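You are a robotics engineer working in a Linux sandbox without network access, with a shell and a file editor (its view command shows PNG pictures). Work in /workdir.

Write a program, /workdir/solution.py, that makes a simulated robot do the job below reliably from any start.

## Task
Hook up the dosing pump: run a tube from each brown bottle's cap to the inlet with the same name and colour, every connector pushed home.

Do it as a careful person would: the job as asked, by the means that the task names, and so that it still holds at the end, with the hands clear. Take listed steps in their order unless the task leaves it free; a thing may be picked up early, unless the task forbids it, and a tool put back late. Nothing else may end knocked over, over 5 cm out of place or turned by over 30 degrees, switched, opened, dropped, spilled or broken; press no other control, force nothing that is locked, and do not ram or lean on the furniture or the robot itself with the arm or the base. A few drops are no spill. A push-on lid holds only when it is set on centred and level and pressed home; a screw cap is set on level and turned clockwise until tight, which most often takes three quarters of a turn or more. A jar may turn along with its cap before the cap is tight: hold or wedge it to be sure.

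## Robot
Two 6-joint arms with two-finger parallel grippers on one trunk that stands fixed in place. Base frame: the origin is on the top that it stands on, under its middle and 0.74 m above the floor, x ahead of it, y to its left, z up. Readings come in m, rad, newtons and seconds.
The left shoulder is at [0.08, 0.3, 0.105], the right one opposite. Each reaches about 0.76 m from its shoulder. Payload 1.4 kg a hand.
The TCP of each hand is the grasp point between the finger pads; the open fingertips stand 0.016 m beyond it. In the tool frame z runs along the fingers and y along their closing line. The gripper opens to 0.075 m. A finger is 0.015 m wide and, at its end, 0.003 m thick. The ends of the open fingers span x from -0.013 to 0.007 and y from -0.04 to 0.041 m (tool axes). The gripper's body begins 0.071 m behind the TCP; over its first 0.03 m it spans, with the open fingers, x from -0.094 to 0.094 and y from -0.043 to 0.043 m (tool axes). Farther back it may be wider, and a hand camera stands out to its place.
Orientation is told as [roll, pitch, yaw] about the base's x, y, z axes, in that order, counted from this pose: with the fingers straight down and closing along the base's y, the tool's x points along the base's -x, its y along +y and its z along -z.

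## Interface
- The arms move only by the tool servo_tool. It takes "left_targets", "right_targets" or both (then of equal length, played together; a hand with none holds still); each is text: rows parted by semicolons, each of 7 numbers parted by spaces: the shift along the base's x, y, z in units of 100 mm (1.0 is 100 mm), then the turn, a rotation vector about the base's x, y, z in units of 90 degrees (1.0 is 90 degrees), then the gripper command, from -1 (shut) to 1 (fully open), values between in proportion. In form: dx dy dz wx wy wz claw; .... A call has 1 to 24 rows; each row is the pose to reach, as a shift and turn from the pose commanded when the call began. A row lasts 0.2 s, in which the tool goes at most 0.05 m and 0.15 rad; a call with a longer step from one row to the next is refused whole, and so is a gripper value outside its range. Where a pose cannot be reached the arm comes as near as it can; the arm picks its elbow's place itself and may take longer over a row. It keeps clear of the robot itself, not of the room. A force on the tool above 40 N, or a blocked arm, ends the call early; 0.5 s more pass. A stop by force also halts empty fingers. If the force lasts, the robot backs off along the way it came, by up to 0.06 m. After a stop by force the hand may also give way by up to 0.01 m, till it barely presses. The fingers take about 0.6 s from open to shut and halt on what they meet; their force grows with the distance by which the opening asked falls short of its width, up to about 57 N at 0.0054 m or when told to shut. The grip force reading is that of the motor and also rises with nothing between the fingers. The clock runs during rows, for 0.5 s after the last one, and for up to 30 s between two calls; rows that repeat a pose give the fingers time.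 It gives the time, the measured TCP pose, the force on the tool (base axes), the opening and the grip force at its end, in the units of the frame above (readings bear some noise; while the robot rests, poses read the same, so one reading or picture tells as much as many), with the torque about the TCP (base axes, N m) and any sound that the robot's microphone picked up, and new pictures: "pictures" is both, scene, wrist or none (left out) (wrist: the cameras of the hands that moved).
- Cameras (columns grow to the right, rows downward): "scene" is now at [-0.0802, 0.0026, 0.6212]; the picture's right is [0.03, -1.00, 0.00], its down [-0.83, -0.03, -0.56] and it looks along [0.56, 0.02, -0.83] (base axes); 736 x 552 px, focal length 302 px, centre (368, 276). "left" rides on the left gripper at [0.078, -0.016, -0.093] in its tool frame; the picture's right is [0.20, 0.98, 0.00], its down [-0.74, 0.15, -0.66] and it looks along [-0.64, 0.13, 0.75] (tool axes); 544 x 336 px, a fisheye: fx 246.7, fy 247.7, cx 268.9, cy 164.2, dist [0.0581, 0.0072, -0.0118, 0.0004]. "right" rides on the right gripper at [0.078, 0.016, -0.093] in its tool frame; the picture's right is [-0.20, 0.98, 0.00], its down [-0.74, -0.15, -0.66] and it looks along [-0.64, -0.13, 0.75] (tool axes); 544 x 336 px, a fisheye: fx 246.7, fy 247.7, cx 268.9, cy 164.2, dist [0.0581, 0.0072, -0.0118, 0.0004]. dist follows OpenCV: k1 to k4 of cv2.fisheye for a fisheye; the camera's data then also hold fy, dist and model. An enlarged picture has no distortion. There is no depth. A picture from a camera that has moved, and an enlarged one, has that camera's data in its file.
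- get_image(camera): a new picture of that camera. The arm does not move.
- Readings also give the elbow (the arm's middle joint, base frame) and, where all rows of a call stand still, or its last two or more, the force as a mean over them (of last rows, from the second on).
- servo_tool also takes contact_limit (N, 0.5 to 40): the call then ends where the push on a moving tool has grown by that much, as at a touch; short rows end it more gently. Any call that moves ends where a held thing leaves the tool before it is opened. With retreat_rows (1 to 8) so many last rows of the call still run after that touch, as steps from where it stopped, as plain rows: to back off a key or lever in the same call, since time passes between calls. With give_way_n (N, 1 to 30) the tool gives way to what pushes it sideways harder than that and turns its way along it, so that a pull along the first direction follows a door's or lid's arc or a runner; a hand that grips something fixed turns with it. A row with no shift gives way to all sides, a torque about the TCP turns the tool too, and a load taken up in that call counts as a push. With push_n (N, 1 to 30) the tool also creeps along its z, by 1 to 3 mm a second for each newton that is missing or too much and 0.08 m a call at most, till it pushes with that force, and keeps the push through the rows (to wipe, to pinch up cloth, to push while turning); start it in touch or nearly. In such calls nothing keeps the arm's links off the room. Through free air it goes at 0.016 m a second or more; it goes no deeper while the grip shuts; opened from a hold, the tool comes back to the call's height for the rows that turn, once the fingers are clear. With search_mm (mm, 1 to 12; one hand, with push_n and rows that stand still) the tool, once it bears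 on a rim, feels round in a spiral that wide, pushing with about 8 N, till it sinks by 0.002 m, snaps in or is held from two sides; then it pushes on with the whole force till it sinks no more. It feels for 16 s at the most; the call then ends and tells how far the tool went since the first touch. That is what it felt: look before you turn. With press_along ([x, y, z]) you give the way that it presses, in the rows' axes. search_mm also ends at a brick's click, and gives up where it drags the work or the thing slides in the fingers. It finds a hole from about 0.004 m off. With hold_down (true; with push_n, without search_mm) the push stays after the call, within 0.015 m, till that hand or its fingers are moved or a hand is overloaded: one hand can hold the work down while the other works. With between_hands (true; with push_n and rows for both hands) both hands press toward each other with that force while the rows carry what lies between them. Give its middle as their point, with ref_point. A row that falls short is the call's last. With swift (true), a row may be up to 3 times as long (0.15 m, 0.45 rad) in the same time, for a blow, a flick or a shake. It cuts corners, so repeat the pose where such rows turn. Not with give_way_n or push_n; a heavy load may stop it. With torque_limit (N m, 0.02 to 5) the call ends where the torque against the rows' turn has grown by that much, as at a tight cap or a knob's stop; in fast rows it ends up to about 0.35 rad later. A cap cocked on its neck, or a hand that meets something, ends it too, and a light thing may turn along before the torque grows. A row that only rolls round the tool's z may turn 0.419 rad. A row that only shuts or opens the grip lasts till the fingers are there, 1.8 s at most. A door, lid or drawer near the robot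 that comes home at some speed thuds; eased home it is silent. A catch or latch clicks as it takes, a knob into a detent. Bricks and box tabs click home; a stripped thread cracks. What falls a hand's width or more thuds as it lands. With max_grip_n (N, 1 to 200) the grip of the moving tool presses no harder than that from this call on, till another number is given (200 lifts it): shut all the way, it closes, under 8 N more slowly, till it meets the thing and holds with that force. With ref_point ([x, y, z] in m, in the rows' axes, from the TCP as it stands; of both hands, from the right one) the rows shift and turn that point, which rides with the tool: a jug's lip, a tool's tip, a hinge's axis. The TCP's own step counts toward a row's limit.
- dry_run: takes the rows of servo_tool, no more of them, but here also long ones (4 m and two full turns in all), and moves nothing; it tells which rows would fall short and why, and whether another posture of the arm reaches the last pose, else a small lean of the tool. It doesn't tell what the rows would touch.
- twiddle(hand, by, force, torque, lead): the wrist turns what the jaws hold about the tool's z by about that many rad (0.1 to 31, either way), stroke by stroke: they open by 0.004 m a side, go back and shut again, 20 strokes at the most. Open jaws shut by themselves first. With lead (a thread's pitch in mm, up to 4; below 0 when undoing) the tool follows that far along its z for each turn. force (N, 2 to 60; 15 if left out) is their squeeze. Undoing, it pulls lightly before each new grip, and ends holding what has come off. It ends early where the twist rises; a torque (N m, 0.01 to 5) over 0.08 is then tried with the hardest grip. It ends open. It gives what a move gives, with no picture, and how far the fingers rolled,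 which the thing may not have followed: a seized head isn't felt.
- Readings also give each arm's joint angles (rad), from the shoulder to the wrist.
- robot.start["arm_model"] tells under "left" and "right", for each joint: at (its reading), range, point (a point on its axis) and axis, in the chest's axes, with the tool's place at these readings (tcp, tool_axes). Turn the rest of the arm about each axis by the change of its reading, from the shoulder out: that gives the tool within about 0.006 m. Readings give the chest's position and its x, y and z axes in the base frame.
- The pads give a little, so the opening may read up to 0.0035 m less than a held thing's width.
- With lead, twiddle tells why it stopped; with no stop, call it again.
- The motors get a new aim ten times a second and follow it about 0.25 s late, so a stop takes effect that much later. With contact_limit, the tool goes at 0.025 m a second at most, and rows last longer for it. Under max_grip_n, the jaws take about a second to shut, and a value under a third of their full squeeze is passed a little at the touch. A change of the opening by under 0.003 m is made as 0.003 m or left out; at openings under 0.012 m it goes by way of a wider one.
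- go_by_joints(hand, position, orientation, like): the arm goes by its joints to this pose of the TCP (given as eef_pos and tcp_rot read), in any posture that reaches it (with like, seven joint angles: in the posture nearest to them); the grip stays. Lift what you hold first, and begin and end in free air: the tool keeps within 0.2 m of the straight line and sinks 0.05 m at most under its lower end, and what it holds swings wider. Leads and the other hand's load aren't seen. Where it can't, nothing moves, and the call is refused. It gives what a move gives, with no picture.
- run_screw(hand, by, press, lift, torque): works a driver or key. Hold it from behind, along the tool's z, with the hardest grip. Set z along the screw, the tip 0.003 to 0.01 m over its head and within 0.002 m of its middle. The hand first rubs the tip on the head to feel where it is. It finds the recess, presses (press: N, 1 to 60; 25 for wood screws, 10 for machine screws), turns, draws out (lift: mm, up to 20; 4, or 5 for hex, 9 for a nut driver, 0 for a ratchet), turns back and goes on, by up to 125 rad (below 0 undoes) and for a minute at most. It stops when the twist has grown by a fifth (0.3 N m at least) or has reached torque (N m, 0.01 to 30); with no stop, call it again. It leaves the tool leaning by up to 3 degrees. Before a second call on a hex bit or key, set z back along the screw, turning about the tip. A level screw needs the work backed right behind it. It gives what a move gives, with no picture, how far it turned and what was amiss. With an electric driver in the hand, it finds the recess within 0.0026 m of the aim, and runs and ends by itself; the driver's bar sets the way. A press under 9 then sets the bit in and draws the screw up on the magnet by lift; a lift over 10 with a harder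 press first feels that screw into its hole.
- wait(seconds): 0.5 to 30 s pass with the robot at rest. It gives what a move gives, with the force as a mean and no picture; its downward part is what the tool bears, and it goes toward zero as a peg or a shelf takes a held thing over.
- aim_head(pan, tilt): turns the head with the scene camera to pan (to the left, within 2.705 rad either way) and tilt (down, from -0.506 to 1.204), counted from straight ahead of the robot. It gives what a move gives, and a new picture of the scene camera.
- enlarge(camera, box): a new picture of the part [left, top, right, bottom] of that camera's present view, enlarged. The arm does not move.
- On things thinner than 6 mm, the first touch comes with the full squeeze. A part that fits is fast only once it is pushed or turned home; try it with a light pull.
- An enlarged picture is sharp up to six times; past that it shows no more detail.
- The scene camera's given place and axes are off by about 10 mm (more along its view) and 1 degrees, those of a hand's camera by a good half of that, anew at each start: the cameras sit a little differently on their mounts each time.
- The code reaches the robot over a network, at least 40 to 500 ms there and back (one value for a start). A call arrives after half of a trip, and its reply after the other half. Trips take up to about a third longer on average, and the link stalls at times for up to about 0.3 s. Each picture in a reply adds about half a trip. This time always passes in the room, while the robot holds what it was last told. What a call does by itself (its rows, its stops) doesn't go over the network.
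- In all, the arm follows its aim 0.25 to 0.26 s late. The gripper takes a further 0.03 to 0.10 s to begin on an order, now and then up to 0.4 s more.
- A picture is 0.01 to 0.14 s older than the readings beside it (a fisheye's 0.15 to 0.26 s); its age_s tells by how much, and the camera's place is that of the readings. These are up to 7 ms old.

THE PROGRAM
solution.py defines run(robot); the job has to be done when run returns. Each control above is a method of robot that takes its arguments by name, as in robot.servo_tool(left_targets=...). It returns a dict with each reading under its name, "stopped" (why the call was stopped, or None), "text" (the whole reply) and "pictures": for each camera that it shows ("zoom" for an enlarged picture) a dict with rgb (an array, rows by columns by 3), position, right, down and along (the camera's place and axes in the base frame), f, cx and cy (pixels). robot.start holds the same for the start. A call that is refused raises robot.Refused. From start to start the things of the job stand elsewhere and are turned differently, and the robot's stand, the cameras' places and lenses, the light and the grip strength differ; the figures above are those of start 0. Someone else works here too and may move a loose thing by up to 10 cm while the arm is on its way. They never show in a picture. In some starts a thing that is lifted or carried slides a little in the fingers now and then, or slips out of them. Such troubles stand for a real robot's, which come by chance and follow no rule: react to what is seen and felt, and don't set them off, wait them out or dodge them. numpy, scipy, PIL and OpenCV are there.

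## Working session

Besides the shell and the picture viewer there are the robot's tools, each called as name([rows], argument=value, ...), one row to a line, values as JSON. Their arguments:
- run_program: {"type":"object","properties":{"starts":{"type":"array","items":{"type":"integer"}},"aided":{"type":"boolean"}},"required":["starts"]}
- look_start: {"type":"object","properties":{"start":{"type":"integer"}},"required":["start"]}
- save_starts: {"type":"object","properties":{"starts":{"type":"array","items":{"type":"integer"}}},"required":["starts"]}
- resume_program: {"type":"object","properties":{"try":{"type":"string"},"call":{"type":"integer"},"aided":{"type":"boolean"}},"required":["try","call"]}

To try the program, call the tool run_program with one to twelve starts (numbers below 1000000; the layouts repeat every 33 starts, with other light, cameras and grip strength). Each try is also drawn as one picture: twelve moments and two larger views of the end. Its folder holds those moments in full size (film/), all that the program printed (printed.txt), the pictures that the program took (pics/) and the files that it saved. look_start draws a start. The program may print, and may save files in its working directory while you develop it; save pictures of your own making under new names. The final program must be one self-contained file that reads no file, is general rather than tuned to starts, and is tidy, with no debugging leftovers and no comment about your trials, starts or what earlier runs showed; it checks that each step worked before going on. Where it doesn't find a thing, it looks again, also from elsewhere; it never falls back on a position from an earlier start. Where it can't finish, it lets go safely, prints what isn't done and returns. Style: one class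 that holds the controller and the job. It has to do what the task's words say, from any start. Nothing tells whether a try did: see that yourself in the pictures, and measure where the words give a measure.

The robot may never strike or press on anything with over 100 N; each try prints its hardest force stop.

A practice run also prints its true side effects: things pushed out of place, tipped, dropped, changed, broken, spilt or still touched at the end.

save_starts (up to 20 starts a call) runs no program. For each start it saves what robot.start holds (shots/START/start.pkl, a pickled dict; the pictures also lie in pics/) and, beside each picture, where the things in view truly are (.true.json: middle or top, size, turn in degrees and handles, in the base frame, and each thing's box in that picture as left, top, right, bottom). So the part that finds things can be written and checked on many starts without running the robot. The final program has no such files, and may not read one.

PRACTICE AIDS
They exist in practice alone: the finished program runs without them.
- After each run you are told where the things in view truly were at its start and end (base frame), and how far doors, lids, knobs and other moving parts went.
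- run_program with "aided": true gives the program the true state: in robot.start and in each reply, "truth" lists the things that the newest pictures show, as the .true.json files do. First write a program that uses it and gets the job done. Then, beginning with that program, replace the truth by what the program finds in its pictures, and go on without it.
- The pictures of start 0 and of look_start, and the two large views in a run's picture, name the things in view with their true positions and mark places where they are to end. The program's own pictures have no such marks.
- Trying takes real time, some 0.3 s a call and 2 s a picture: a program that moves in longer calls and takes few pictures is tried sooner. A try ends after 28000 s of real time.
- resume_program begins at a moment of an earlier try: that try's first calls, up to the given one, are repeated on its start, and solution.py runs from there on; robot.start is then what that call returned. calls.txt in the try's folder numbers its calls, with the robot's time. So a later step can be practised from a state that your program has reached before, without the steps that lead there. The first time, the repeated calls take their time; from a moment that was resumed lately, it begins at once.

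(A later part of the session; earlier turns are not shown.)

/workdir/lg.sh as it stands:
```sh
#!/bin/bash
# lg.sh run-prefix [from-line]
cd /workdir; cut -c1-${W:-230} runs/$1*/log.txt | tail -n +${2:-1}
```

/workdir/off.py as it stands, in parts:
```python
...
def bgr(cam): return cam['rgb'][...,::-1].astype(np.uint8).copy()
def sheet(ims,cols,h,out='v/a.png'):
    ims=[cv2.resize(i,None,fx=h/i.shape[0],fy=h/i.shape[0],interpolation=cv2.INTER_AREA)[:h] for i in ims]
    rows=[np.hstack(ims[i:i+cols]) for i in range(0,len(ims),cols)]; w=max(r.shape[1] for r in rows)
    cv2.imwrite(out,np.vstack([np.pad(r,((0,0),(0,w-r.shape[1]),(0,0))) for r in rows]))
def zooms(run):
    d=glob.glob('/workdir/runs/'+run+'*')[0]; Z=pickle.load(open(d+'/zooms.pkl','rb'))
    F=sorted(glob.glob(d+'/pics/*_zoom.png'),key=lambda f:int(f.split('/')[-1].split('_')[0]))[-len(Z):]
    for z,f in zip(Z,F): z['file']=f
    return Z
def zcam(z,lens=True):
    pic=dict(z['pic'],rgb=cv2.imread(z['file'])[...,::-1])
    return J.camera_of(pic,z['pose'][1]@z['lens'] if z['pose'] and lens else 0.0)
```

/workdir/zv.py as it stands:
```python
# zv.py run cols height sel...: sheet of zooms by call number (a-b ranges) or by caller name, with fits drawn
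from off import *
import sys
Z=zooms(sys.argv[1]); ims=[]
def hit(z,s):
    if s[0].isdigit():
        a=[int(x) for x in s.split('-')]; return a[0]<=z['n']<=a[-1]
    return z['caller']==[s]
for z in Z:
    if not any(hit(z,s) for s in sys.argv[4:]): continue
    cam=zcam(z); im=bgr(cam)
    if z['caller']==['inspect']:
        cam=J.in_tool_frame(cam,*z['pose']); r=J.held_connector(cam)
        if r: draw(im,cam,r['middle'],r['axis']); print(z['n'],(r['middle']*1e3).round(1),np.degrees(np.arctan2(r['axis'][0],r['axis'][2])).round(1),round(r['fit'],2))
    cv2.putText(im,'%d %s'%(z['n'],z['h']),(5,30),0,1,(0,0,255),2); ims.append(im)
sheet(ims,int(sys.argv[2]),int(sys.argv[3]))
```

View /workdir/v/a.png

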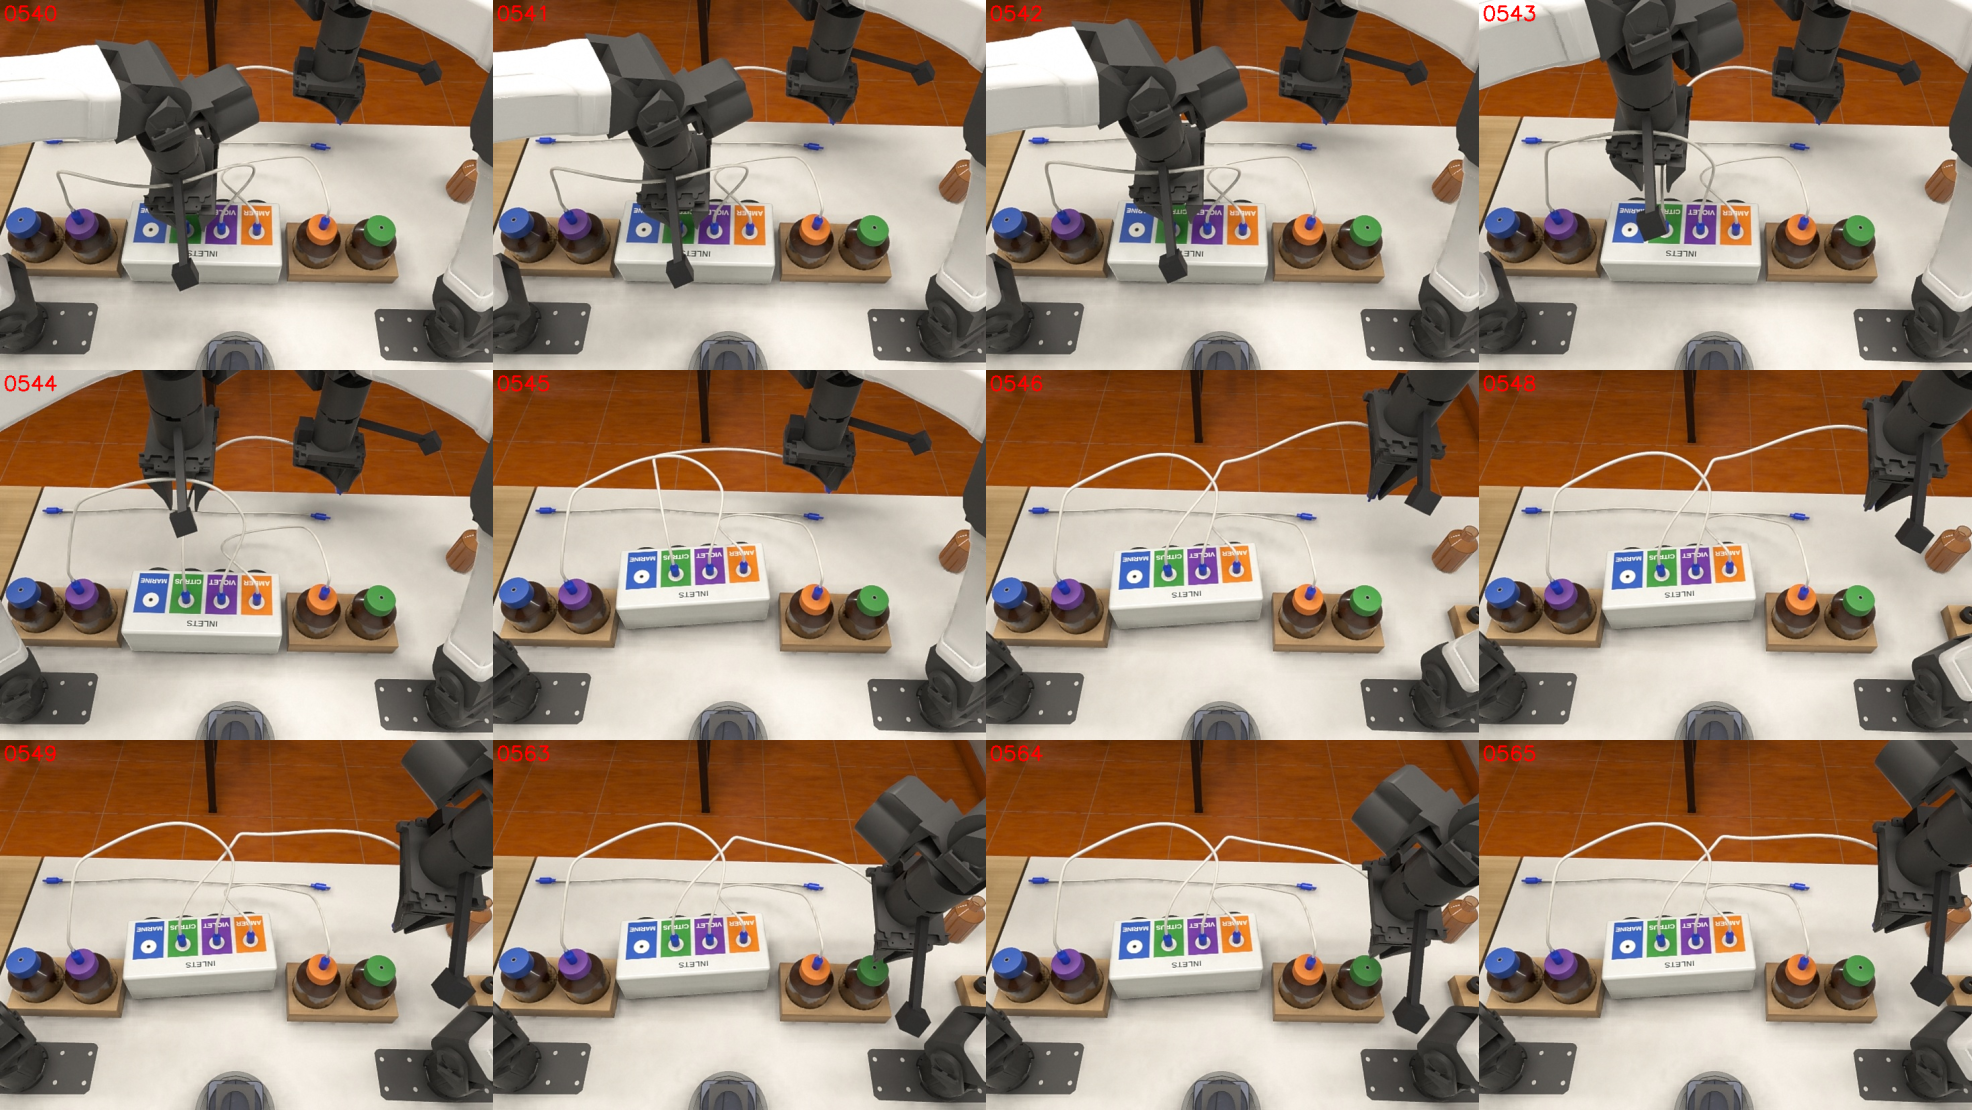

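```bash
cd /workdir && python3 - <<'E'
from off import *
ims=[]
for s,n in ((0,423),(1,416),(4,562),(5,735),(7,366),(1,642),(4,700),(5,994)):
    Z=[z for z in zooms('047_start%d'%s) if z['h']=='scene' and n-3<=z['n']<=n+1]
    seen=set()
    for z in Z:
        im=bgr(zcam(z)); cv2.putText(im,'%d %d'%(s,z['n']),(5,30),0,1,(0,0,255),2); ims.append(im)
        for t in z['truth']:
            if t['name']=='feed tube' and t['top_z']>0.05 and str(t['centre']) not in seen:
                seen.add(str(t['centre'])); C=np.array(t['corners']); print(s,z['n'],t['centre'],'top',t['top_z'],'x',C[:,0].min(),C[:,0].max(),'y',C[:,1].min(),C[:,1].max())
sheet(ims,4,330)
E
```

```text
0 422 [0.252, -0.044, 0.105] top 0.156 x 0.175 0.297 y -0.115 0.018
0 422 [0.251, 0.108, 0.174] top 0.201 x 0.177 0.295 y 0.024 0.216
4 561 [0.231, 0.125, 0.168] top 0.202 x 0.136 0.277 y 0.022 0.216
4 561 [0.237, -0.053, 0.124] top 0.158 x 0.133 0.311 y -0.116 0.005
5 734 [0.303, 0.132, 0.172] top 0.202 x 0.226 0.349 y 0.023 0.215
5 734 [0.299, -0.106, 0.109] top 0.164 x 0.225 0.359 y -0.171 -0.027
5 734 [0.348, 0.066, 0.025] top 0.06 x 0.297 0.418 y -0.098 0.165
7 365 [0.262, 0.104, 0.112] top 0.159 x 0.177 0.31 y 0.024 0.214
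7 365 [0.245, -0.083, 0.08] top 0.153 x 0.177 0.278 y -0.138 -0.025
4 699 [0.215, -0.075, 0.182] top 0.225 x 0.139 0.239 y -0.195 0.07
4 699 [0.129, 0.112, 0.181] top 0.217 x 0.097 0.177 y 0.007 0.215
4 699 [0.237, -0.053, 0.124] top 0.158 x 0.133 0.311 y -0.116 0.005
5 993 [0.297, -0.052, 0.13] top 0.166 x 0.226 0.326 y -0.195 0.073
5 993 [0.309, 0.133, 0.123] top 0.157 x 0.226 0.351 y 0.023 0.215
5 993 [0.292, -0.11, 0.095] top 0.156 x 0.226 0.343 y -0.175 -0.027
```

View /workdir/v/a.png

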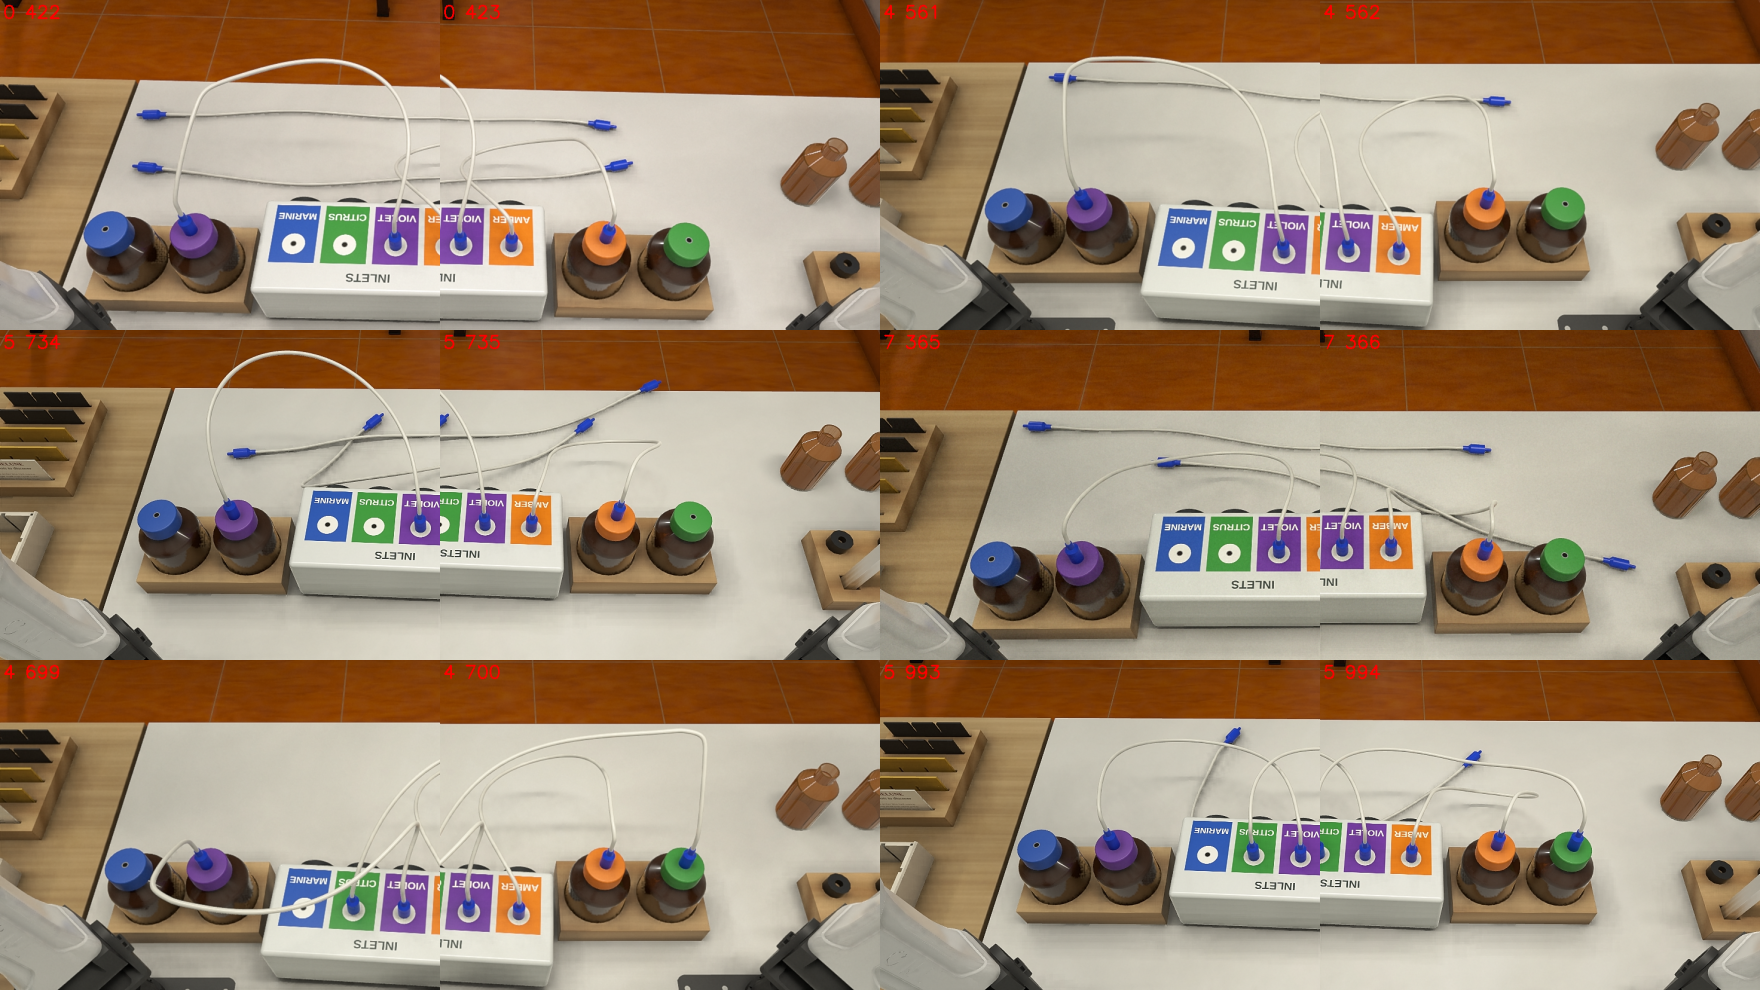

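```bash
cd /workdir && python3 - <<'E'
import cv2,glob,numpy as np
from off import sheet
F=sorted(glob.glob('/workdir/runs/048_start0/w_*.jpg'))
ims=[]
for f in F[:4]:
    im=cv2.imread(f); cv2.putText(im,f[-8:-4],(5,30),0,1,(0,0,255),2); ims.append(im)
sheet(ims,2,552)
E
```

```text
(no output)
```

View /workdir/v/a.png

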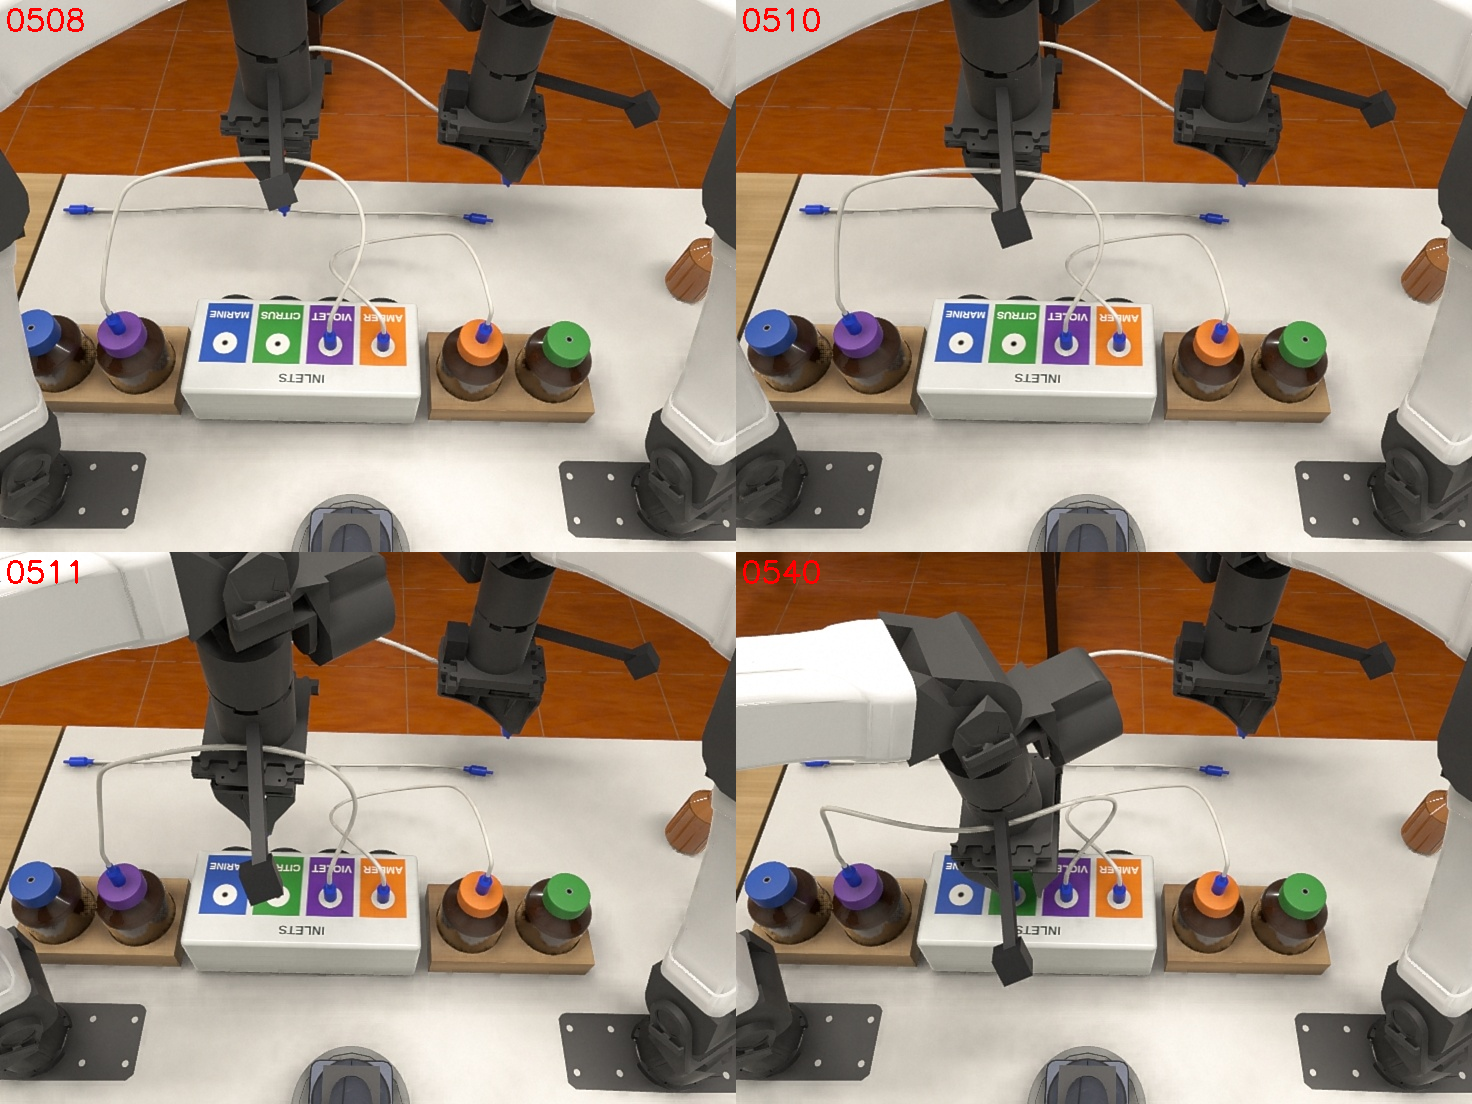

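```bash
cd /workdir && for a in "0 235 263" "4 56 81" "4 164 172" "4 343 388" "7 484 524"; do set -- $a; echo "== start $1"; W=150 ./lg.sh 047_start$1 | awk -v a=$2 -v b=$3 '$1>=a && $1<=b' | grep -v survey; done; grep lane runs/047_start{0,4,7}/log.txt
```

```text
== start 0
 235   364 share True
 235   364 --- step 8
 235   364 swing right 0.21
 240   375     corner (7.3 1.3 16.4) F [-0.4  0.1 -0.2] w 0.01
 241   376     corner (7.0 1.3 16.2) F [-0.7  0.2  0.7] w 0.011
 242   378     corner (1.9 -0.9 19.7) F [ 0.9  0.2 -0.3] w 0.011
 243   379     corner (-4.6 -2.5 21.0) F [ 5.2 -0.2  1.4] w 0.011
 244   381     corner (-5.0 -2.2 20.7) F [ 4.4 -1.2  2.8] w 0.011
 245   383     corner (-5.5 -2.3 21.1) F [ 3.8 -0.5  1.6] w 0.011
 246   384     corner (-4.5 -2.4 20.7) F [1.6 0.  2.8] w 0.01
 249   387   inspect right True ('(-3.8 1.3 16.6)', 28.2, 0.4, 0.98) w 0.01
 249   387 swing right 0.35
 257   396     corner (32.9 -1.8 19.8) F [-0.2 -0.1 -0.4] w 0.01
 258   398     corner (32.8 -1.0 19.5) F [-0.8 -1.5 -0.6] w 0.0108
 259   401     corner (12.5 -5.4 20.3) F [ 0.5 -0.2  0.2] w 0.0108
 260   402     corner (-4.3 -7.7 18.8) F [ 5.4 -0.9  1.5] w 0.0108
 261   404     corner (-4.6 -7.6 20.0) F [ 1.5 -1.2 -0.4] w 0.0108
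 262   405 STOP stopped in row 5 (right hand): the held thing left the tool; the commanded pose is now the measured one
 262   405     corner (-5.2 -8.4 21.4) F [ 2.4 -1.8 -1.1] w 0.0042
 262   405 SAY the right hand has lost its connector
== start 4
  56    93   -> True w 0.0104
  56    93 --- step 1
  58    95 pick left (273.0 180.1 5.9) True score 0.0228 open 0.023 roll 0.00
  68   112   closing; apex off (-0.4 -1.2 -2.1) z -2.4 F [-0.5  0.2  0.5]
  70   115   -> True w 0.0101
  73   123   span 0.476 [-0.2 -0.5  0. ] [ 0.2  1.1 -0.6]
  74   124 share True
  74   124 --- step 2
  74   124 swing left 0.21
  79   136 STOP stopped in row 5 (left hand): the held thing left the tool; the commanded pose is now the measured one
  79   136     corner (-3.9 2.2 15.4) F [ 1.6  0.8 -0.3] w 0.0
  80   137     corner (-3.6 2.7 15.4) F [ 0.6  0.6 -0.4] w 0.0
  81   139     corner (-6.8 1.8 16.3) F [ 2.9  1.2 -3.1] w 0.0
  81   139 SAY the left hand has lost its connector
== start 4
 165   316   span 0.478 [ 0.3 -0.5  0.2] [-0.7  0.3  0.3]
 166   318 share True
 166   318 --- step 6
 166   318 swing left 0.21
 170   328 STOP stopped in row 5 (left hand): the held thing left the tool; the commanded pose is now the measured one
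 170   328     corner (-5.5 -0.5 15.6) F [2.1 0.8 1. ] w 0.0
 171   329     corner (-4.9 -0.1 15.4) F [ 0.5  0.2 -0.1] w 0.0
 172   331     corner (-6.9 -0.5 16.0) F [ 3.8  1.  -2.8] w 0.0
 172   331 SAY the left hand has lost its connector
== start 4
 343   613 share True
 343   613 --- step 14
 343   613 swing right 0.21
 348   624     corner (5.0 1.2 14.6) F [-0.5  0.1 -1.4] w 0.0101
 349   626     corner (4.9 1.3 14.4) F [-1.3 -1.  -0.3] w 0.0112
 350   628     corner (3.1 1.1 17.8) F [ 2.   0.7 -0.9] w 0.0112
 351   630     corner (2.4 1.0 19.6) F [ 4.8  0.2 -0.7] w 0.0112
 352   632     corner (1.2 0.5 20.3) F [ 3.5 -0.8 -0.1] w 0.0112
 353   633     corner (-0.9 0.1 21.7) F [ 4.4 -0.9 -0.1] w 0.0112
 354   635     corner (-0.1 -0.0 21.5) F [ 2.9 -0.2  0.6] w 0.0101
 357   638   inspect right True ('(-4.6 0.6 15.9)', 77.5, 1.0, 0.68) w 0.0101
 357   638 swing right 0.36
 362   647     corner (1.4 0.1 14.0) F [-1.2  0.8  0.1] w 0.0101
 363   649     corner (1.3 0.0 14.0) F [-0.2 -1.5 -0.5] w 0.0108
 364   651     corner (-1.3 0.3 18.6) F [ 3.2  0.6 -0.8] w 0.0112
 365   652     corner (-6.3 -0.6 20.9) F [ 6.   0.3 -0.8] w 0.0112
 366   654     corner (-6.7 -0.6 20.4) F [ 5.2  0.7 -0.7] w 0.0112
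 367   656     corner (-7.1 -1.0 20.4) F [ 3.9 -0.7 -0.1] w 0.0112
 368   658     corner (-7.5 -1.4 20.6) F [ 2.8 -0.5 -0.2] w 0.0112
 369   660     corner (-6.2 -1.3 19.8) F [ 1.8 -0.1  0.1] w 0.0101
 372   663   inspect right True ('(-8.8 0.6 15.2)', 36.8, -0.2, 0.96) w 0.0101
 372   663 swing right 0.51
 380   676     corner (-3.8 -1.4 17.6) F [-1.2 -1.3 -1.2] w 0.0101
 381   677     corner (-3.5 -1.3 18.0) F [ 0.8  0.6 -0.2] w 0.0108
 382   680     corner (-5.7 -1.0 17.9) F [ 3.3 -1.   0.4] w 0.0108
 383   682     corner (-6.4 -1.1 18.2) F [ 6.1 -1.7 -1.2] w 0.0108
 384   685     corner (-6.7 -1.6 18.0) F [ 5.6 -0.7 -2.9] w 0.0108
 385   687     corner (-7.1 -1.8 18.0) F [ 3.6  0.6 -2.8] w 0.0108
 386   690     corner (-7.2 -1.7 20.6) F [ 3.6 -0.3 -2. ] w 0.0112
 387   691 STOP stopped in row 4 (right hand): the held thing left the tool; the commanded pose is now the measured one
 387   691     corner (-7.7 0.5 21.9) F [3.3 0.1 0.6] w 0.0004
 387   691 SAY the right hand has lost its connector
== start 7
 484   720   inspect left True ('(-4.3 -0.3 14.5)', 21.4, -0.3, 0.84) w 0.0104
 484   720 --- step 18
 484   720 swing right 0.29
 492   733     corner (14.4 -0.1 16.2) F [-0.6  0.8 -1. ] w 0.0102
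 493   735     corner (14.5 0.6 16.4) F [ 0.3  0.4 -0.2] w 0.011
 494   736     corner (11.4 -0.6 19.6) F [2.5 1.2 0.1] w 0.0111
 495   738     corner (4.3 -1.6 21.7) F [4.1 0.1 1.2] w 0.0113
 496   740 STOP stopped in row 3 (right hand): the held thing left the tool; the commanded pose is now the measured one
 496   740     corner (0.6 -6.1 20.9) F [0.2 0.2 0.4] w 0.0
 496   740 SAY the right hand has lost its connector
 498   742 --- step 19
 501   747 pick right (238.7 -176.3 5.9) True score 0.0240 open 0.020 roll 0.00
 510   760   closing; apex off (-0.7 -1.2 0.2) z 1.6 F [-0.7  0.1  0. ]
 512   763   -> True w 0.011
 515   772   span 0.479 [ 0.6 -0.6 -1.1] [-0.3  0.2  0.6]
 516   773 share True
 516   773 --- step 20
 516   773 swing right 0.29
 521   783     corner (9.7 1.4 13.7) F [-1.6 -0.2 -0.7] w 0.011
 522   784     corner (10.0 1.5 13.6) F [-0.1 -0.2 -0.6] w 0.0119
 523   786     corner (5.5 0.3 20.6) F [ 1.5 -0.2  0. ] w 0.012
 524   788 STOP stopped in row 5 (right hand): the held thing left the tool; the commanded pose is now the measured one
 524   788     corner (0.4 -5.5 21.1) F [ 0.1 -0.2 -0.1] w 0.0
 524   788 SAY the right hand has lost its connector
runs/047_start0/log.txt:  19    27 lane left (218.3 262.3 0.5) bias (4.2 -20.9 0.5) lens (5.5 -3.5 -5.6)
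runs/047_start0/log.txt:  34    53 lane right (220.6 -173.3 0.0) bias (15.9 -9.4 0.0) lens (2.6 1.7 1.5)
runs/047_start4/log.txt:  22    35 lane left (221.8 266.3 0.3) bias (-20.3 -6.2 0.3) lens (-1.5 -0.9 -1.1)
runs/047_start4/log.txt:  40    67 lane right (219.2 -165.4 -0.1) bias (-22.7 2.0 -0.1) lens (2.2 1.5 -2.0)
runs/047_start7/log.txt:  19    27 lane left (220.1 272.4 -0.3) bias (2.9 -5.8 -0.3) lens (-0.9 2.0 13.1)
runs/047_start7/log.txt:  38    57 lane right (219.3 -175.7 3.1) bias (-0.3 -11.8 3.1) lens (3.0 2.3 0.8)
```

```bash
cd /workdir && for a in "5 36 106" "7 363 450"; do set -- $a; echo "== start $1"; W=260 ./lg.sh 047_start$1 | awk -v a=$2 -v b=$3 '$1>=a && $1<=b' | grep -v "corner\|closing"; done; python3 zv.py 047_start5 4 330 51-78; cp v/a.png v/b.png; python3 zv.py 047_start7 4 330 377-404
```

```text
== start 5
  36    58 pairs [('(220.2 -126.1 104.0)', '(220.7 -40.8 78.0)', 28), ('(222.1 194.2 104.0)', '(222.8 7.7 78.0)', -93), ('(219.6 -203.6 104.0)', '(224.7 56.1 78.0)', 122), ('(222.7 271.4 104.0)', '(226.8 104.0 78.0)', -135)]
  36    58 --- step 0
  38    58 survey (319.2 318.3)85/0.9 (381.9 310.1)81/0.9 (385.9 259.9)87/0.8 (450.7 240.5)83/0.9 (345.0 -167.5)-93/1.0 (382.6 -219.5)-86/0.9 (424.6 -237.8)-90/1.0
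  38    58 pick left (319.2 318.3 5.8) True score 0.0228 open 0.023 roll 0.00
  51    78   -> True w 0.0105
  51    78 --- step 1
  53    80 survey *(307.1 -112.0)-99/1.0 (345.0 -167.6)-94/1.0 (382.6 -219.5)-86/1.0 (424.6 -237.8)-90/1.0 (381.9 310.1)81/0.9 (385.9 259.9)87/0.8 (450.7 240.5)83/0.9
  53    80 lay_out left
  59    99 survey (345.0 -167.6)-94/1.0 *(370.6 -57.2)-68/1.0 (382.6 -219.6)-85/1.0 (424.6 -237.8)-90/1.0 (381.9 310.1)81/0.9 (385.9 259.9)87/0.8 (450.7 240.5)83/0.9
  61   100 survey (345.0 -167.6)-94/1.0 (370.6 -57.2)-68/1.0 (382.6 -219.6)-86/1.0 (424.6 -237.8)-90/1.0 (381.9 310.1)81/0.9 (385.9 259.9)87/0.8 (450.7 240.5)83/0.9
  61   100 lay_out left
  67   119 survey (345.0 -167.6)-95/1.0 *(367.9 -69.4)-71/1.0 (382.5 -219.5)-87/0.9 (424.6 -237.8)-90/1.0 (381.9 310.1)81/0.9 (385.9 259.9)87/0.8 (450.7 240.5)83/0.9
  69   121 survey (345.0 -167.6)-94/1.0 (367.8 -63.5)-80/1.0 (382.6 -219.5)-86/0.9 (424.6 -237.8)-90/1.0 (381.9 310.1)81/0.9 (385.9 259.9)87/0.8 (450.7 240.5)83/0.9
  69   121 lay_out left
  75   140 survey (345.0 -167.6)-94/1.0 *(367.7 -73.1)-70/0.9 (382.6 -219.5)-87/0.9 (424.6 -237.8)-90/1.0 (381.9 310.1)81/0.9 (385.9 259.9)87/0.8 (450.7 240.5)83/0.9
  76   142 --- step 2
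  78   143 survey (344.9 -167.6)-94/1.0 (367.5 -66.7)-80/1.0 (382.6 -219.5)-87/0.9 (424.6 -237.8)-91/1.0 (381.9 310.1)81/0.9 (385.9 259.9)87/0.8 (450.7 240.5)83/0.9
  78   143 lay_out left
  84   161 survey (344.9 -167.6)-94/1.0 (367.8 -72.7)-71/1.0 (382.6 -219.5)-87/1.0 (424.6 -237.8)-90/1.0 (381.9 310.1)81/0.9 (385.9 259.9)87/0.8 (450.7 240.5)83/0.9
  86   163 survey (344.9 -167.6)-94/1.0 (367.5 -65.3)-81/1.0 (382.6 -219.5)-87/0.9 (424.6 -237.8)-90/1.0 (381.9 310.1)81/0.9 (385.9 259.9)87/0.8 (450.7 240.5)83/0.9
  86   163 lay_out left
  92   182 survey (344.9 -167.7)-94/1.0 *(368.0 -74.0)-71/1.0 (382.5 -219.5)-87/1.0 (424.5 -237.8)-91/1.0 (381.9 310.1)81/0.9 (385.9 259.9)87/0.8 (450.7 240.5)83/0.9
  94   184 survey (345.0 -167.6)-94/1.0 *(367.3 -65.8)-81/1.0 (382.6 -219.5)-86/1.0 (424.6 -237.8)-90/1.0 (381.9 310.1)81/0.9 (385.9 259.9)87/0.8 (450.7 240.5)83/0.9
  94   184 lay_out left
 100   203 survey (345.0 -167.6)-94/1.0 (369.6 -66.3)-69/1.0 (382.5 -219.5)-87/1.0 (424.6 -237.8)-90/1.0 (381.9 310.1)81/0.9 (385.9 259.9)87/0.8 (450.7 240.5)83/0.9
 101   204 put_down left
 106   214 --- step 3
== start 7
 363   485 --- step 12
 366   488 survey *(359.0 172.5)109/0.6 (415.5 356.5)84/1.0 *(215.7 -283.9)-103/1.0 (379.1 -136.2)-94/1.0
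 366   488 pick left (359.0 172.5 6.0) True score 0.0240 open 0.020 roll 0.00
 377   505   -> True w 0.0104
 377   505 --- step 13
 379   507 survey (379.0 -136.3)-94/1.0 (415.5 356.5)84/1.0
 379   507 lay_out left
 385   526 survey *(288.4 -75.6)-106/1.0 (379.2 -136.4)-94/1.0 (415.5 356.5)84/1.0
 387   528 survey *(284.7 -42.2)65/0.5 (379.1 -136.4)-94/1.0 (415.5 356.5)84/1.0
 387   528 lay_out left
 393   547 survey *(288.0 -75.2)-106/1.0 (379.2 -136.3)-94/1.0 (415.5 356.5)84/1.0
 395   548 survey *(286.7 -37.7)-91/0.5 (379.1 -136.3)-94/1.0 (415.5 356.5)84/1.0
 395   548 lay_out left
 401   568 survey *(288.3 -74.9)-106/1.0 (379.2 -136.4)-94/1.0 (415.5 356.5)84/1.0
 402   569 --- step 14
 404   570 survey *(284.2 -42.5)64/0.6 (379.1 -136.3)-94/1.0 (415.5 356.5)84/1.0
 404   570 lay_out left
 410   589 survey *(288.5 -73.8)-106/1.0 (379.2 -136.4)-94/1.0 (415.5 356.5)84/1.0
 412   591 survey *(284.1 -41.2)62/0.5 (379.2 -136.4)-94/1.0 (415.5 356.5)84/1.0
 412   591 lay_out left
 418   610 survey *(287.9 -73.7)-106/1.0 (379.1 -136.4)-94/1.0 (415.5 356.5)84/1.0
 420   611 survey (291.3 -40.4)-109/0.4 (379.1 -136.4)-94/1.0 (415.5 356.5)84/1.0
 420   611 lay_out left
 426   630 survey *(288.4 -75.6)-106/1.0 (379.1 -136.4)-94/1.0 (415.5 356.5)84/1.0
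 427   632 put_down left
 432   641 --- step 15
 435   646 survey *(328.4 277.2)107/0.8 (415.5 356.5)84/1.0 (238.7 -183.9)-77/0.4 (379.2 -136.3)-94/1.0
 435   646 pick left (328.4 277.2 6.0) True score 0.0240 open 0.020 roll 0.00
 447   665   -> True w 0.0104
 447   665 --- step 16
 449   666 survey *(249.9 -167.8)-110/1.0 (379.0 -136.4)-94/1.0 (415.5 356.5)84/1.0
 449   666 pick right (249.9 -167.8 5.9) True score 0.0216 open 0.026 roll 0.00
```

View /workdir/v/b.png

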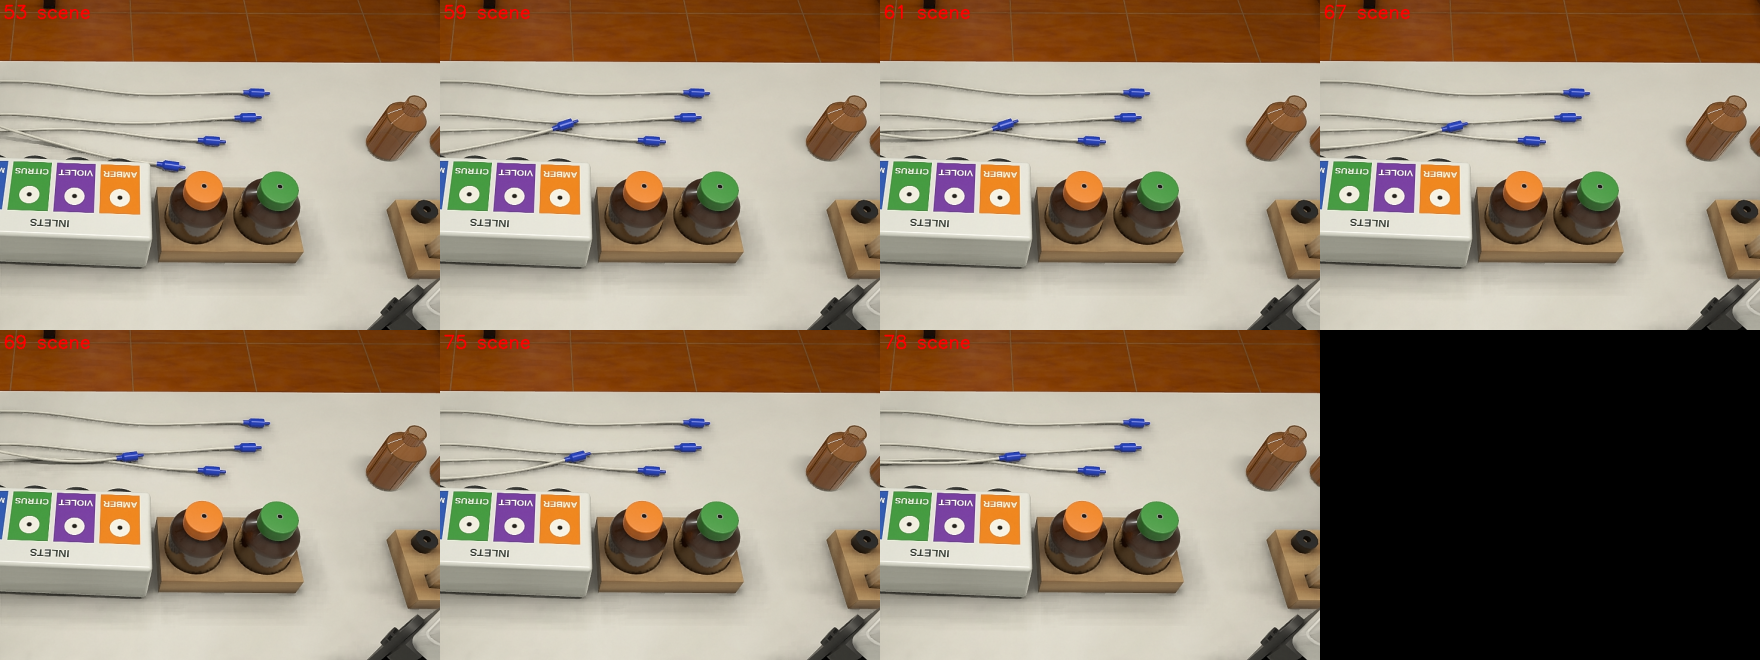

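View /workdir/v/a.png

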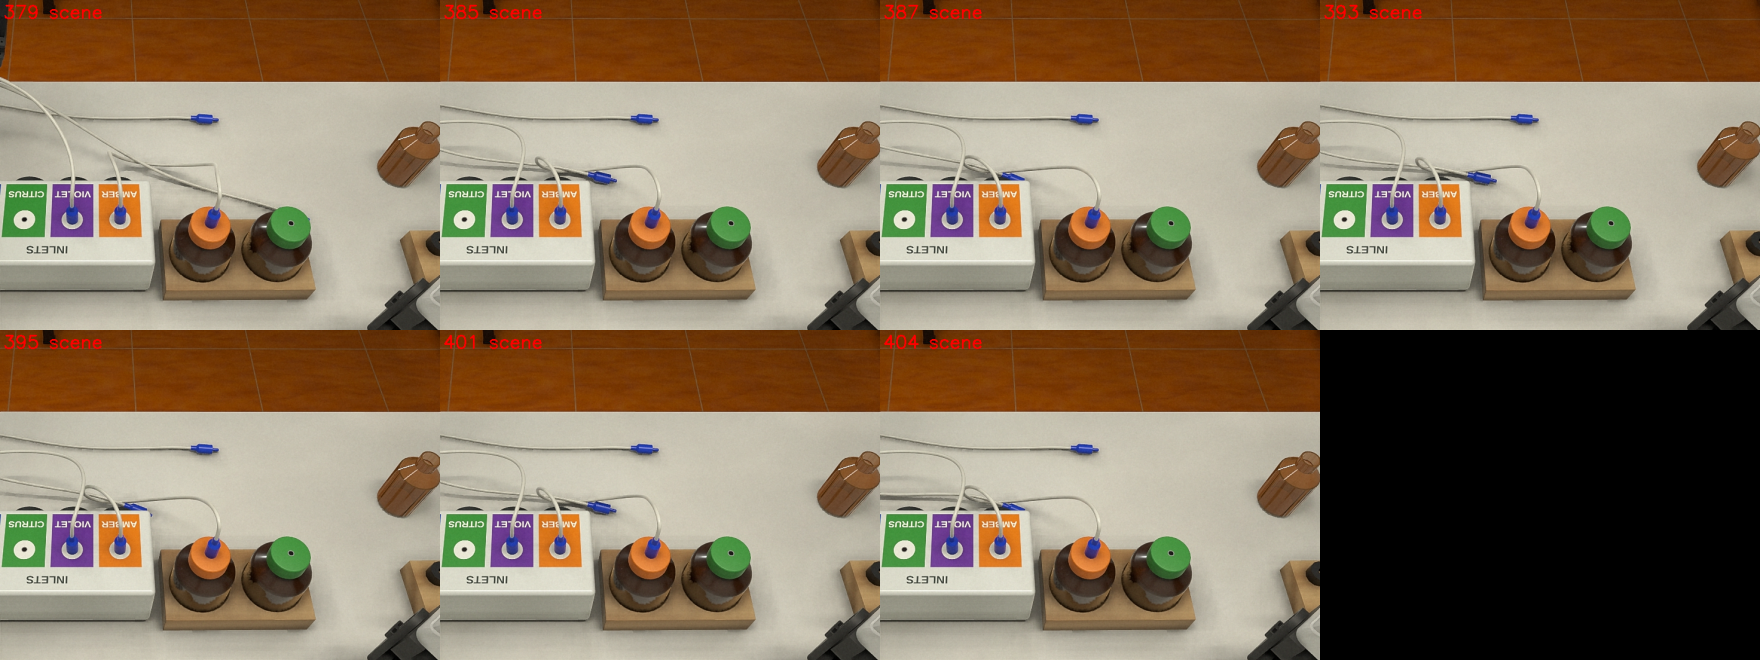

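```bash
cd /workdir && for a in "5 551 580" "5 732 812" "5 991 1075"; do set -- $a; echo "== start $1"; W=220 ./lg.sh 047_start$1 | awk -v a=$2 -v b=$3 '$1>=a && $1<=b' | grep -v "corner"; done; python3 zv.py 047_start5 6 250 755-803 1017-1045 1064-1067
```

```text
== start 5
 551   803   -> True w 0.0105
 551   803 --- step 16
 553   805 survey *(451.2 238.5)92/0.9 (406.3 -132.9)-94/0.4 (424.4 -237.9)-90/1.0
 553   805 pick left (451.2 238.5 5.8) True score 0.0240 open 0.020 roll 0.00
 567   824   closing; apex off (2.2 -0.4 -0.7) z -0.3 F [0.3 0.2 0.6]
 569   826   -> True w 0.0105
 572   834   span 0.535 [ 1.4 -0.3  0.3] [ 0.2 -1.7 -0.4]
 573   836 share False
 573   836 SAY the hands do not hold the same tube
 573   836 put_down left
 578   844 --- step 17
== start 5
 732  1072 --- step 22
 735  1075 survey (372.7 237.2)93/0.9 (424.3 71.9)-40/0.9 *(418.3 -123.6)-47/0.9 *(489.6 -221.7)-61/0.9
 735  1075 pick left (372.7 237.2 5.8) True score 0.0240 open 0.020 roll 0.00
 745  1090   closing; apex off (0.5 0.1 -0.3) z -1.1 F [ 0.1 -0.8  0.1]
 747  1093   -> True w 0.0105
 747  1093 --- step 23
 749  1095 survey (414.3 -126.2)-48/0.9 *(440.5 94.1)-75/0.6 *(475.7 -189.4)-73/0.9 (424.3 71.9)-40/0.9
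 749  1095 lay_out left
 755  1114 survey *(358.7 -93.2)-94/1.0 (414.2 -126.1)-49/0.9 (443.9 90.7)-42/0.9 (424.3 71.9)-40/0.9
 755  1114 pick right (358.7 -93.2 5.9) True score 0.0148 open 0.023 roll 0.00
 758  1122 SAY the connector is not where it was seen
 758  1122   -> False w 0.0354
 758  1122 --- step 24
 762  1130 survey (360.2 -92.9)-93/1.0 (414.2 -126.1)-49/0.9 (443.9 90.7)-42/0.9 (424.3 71.9)-40/0.9
 762  1130 lay_out left
 768  1149 survey *(373.5 -95.7)-67/0.6 (413.4 -124.4)-50/0.9 (444.7 91.5)-43/0.9 (424.3 71.9)-40/0.9
 768  1149 pick right (373.5 -95.7 6.0) True score 0.0203 open 0.023 roll 0.00
 771  1157 SAY the connector is not where it was seen
 771  1157   -> False w 0.0354
 771  1157 --- step 25
 774  1164 survey (372.9 -94.2)-68/0.6 (413.4 -124.2)-50/0.9 (444.7 91.6)-41/0.9 (424.3 71.9)-40/0.9
 774  1164 lay_out left
 780  1183 survey (372.3 -94.8)-67/0.6 (413.4 -123.6)-49/0.9 (444.9 91.8)-40/0.9 (424.3 71.9)-40/0.9
 782  1185 survey *(354.9 -57.6)-95/0.9 (412.1 -120.6)-49/0.9 (445.0 91.9)-40/0.9 (424.3 71.9)-40/0.9
 782  1185 lay_out left
 788  1204 survey *(373.9 -104.2)90/0.5 (412.2 -119.8)-47/1.0 (445.2 91.9)-41/0.9 (424.3 71.9)-40/0.9
 788  1204 pick right (373.9 -104.2 6.0) True score 0.0240 open 0.020 roll 0.00
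 801  1230   closing; apex off (-1.8 -2.1 4.6) z 5.0 F [-0.3 -0.6 -0.3]
 802  1232   bad width 0.0 37.3
 803  1232 SAY the right hand did not get hold of one barrel
 806  1236   -> False w 0.0279
 806  1236 put_down left
 812  1250 --- step 26
== start 5
 991  1538 --- step 33
 994  1542 survey (451.7 101.3)-28/0.9 (412.5 -133.3)-42/0.7
 994  1542 pick right (412.5 -133.3 5.9) True score 0.0216 open 0.026 roll 0.00
1007  1561   closing; apex off (-0.2 -0.2 -0.9) z -1.6 F [-1.9 -0.8  1.5]
1009  1564   -> True w 0.0102
1009  1564 --- step 34
1011  1566 survey *(460.8 114.1)-24/0.9
1011  1566 lay_out right
1017  1586 survey *(340.4 150.5)98/0.8
1017  1586 pick left (340.4 150.5 5.8) True score 0.0228 open 0.023 roll 0.00
1019  1592 SAY the connector is not where it was seen
1019  1592   -> False w 0.0354
1019  1592 --- step 35
1023  1599 survey (339.5 148.7)99/0.8
1023  1599 lay_out right
1029  1619 survey (341.1 146.9)95/0.8
1031  1621 survey *(339.1 120.7)105/0.8
1031  1621 pick left (339.1 120.7 5.9) True score 0.0240 open 0.020 roll 0.00
1043  1638   closing; apex off (-1.0 -0.3 2.5) z 8.1 F [ 0.5 -0.6  1.1]
1044  1640   bad width 0.0021 54.5
1045  1640 SAY the left hand did not get hold of one barrel
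1048  1644   -> False w 0.0282
1048  1644 --- step 36
1051  1650 survey *(331.4 114.5)96/0.8
1051  1650 lay_out right
1057  1670 survey *(323.6 131.0)94/0.5
1059  1672 survey *(328.5 112.6)102/0.7
1059  1672 lay_out right
1065  1691 survey *(334.7 139.3)84/0.9
1065  1691 pick left (334.7 139.3 5.9) True score 0.0161 open 0.026 roll 0.00
1067  1698 SAY the connector is not where it was seen
1067  1698   -> False w 0.0351
1067  1698 put_down right
1073  1712 --- step 37
```

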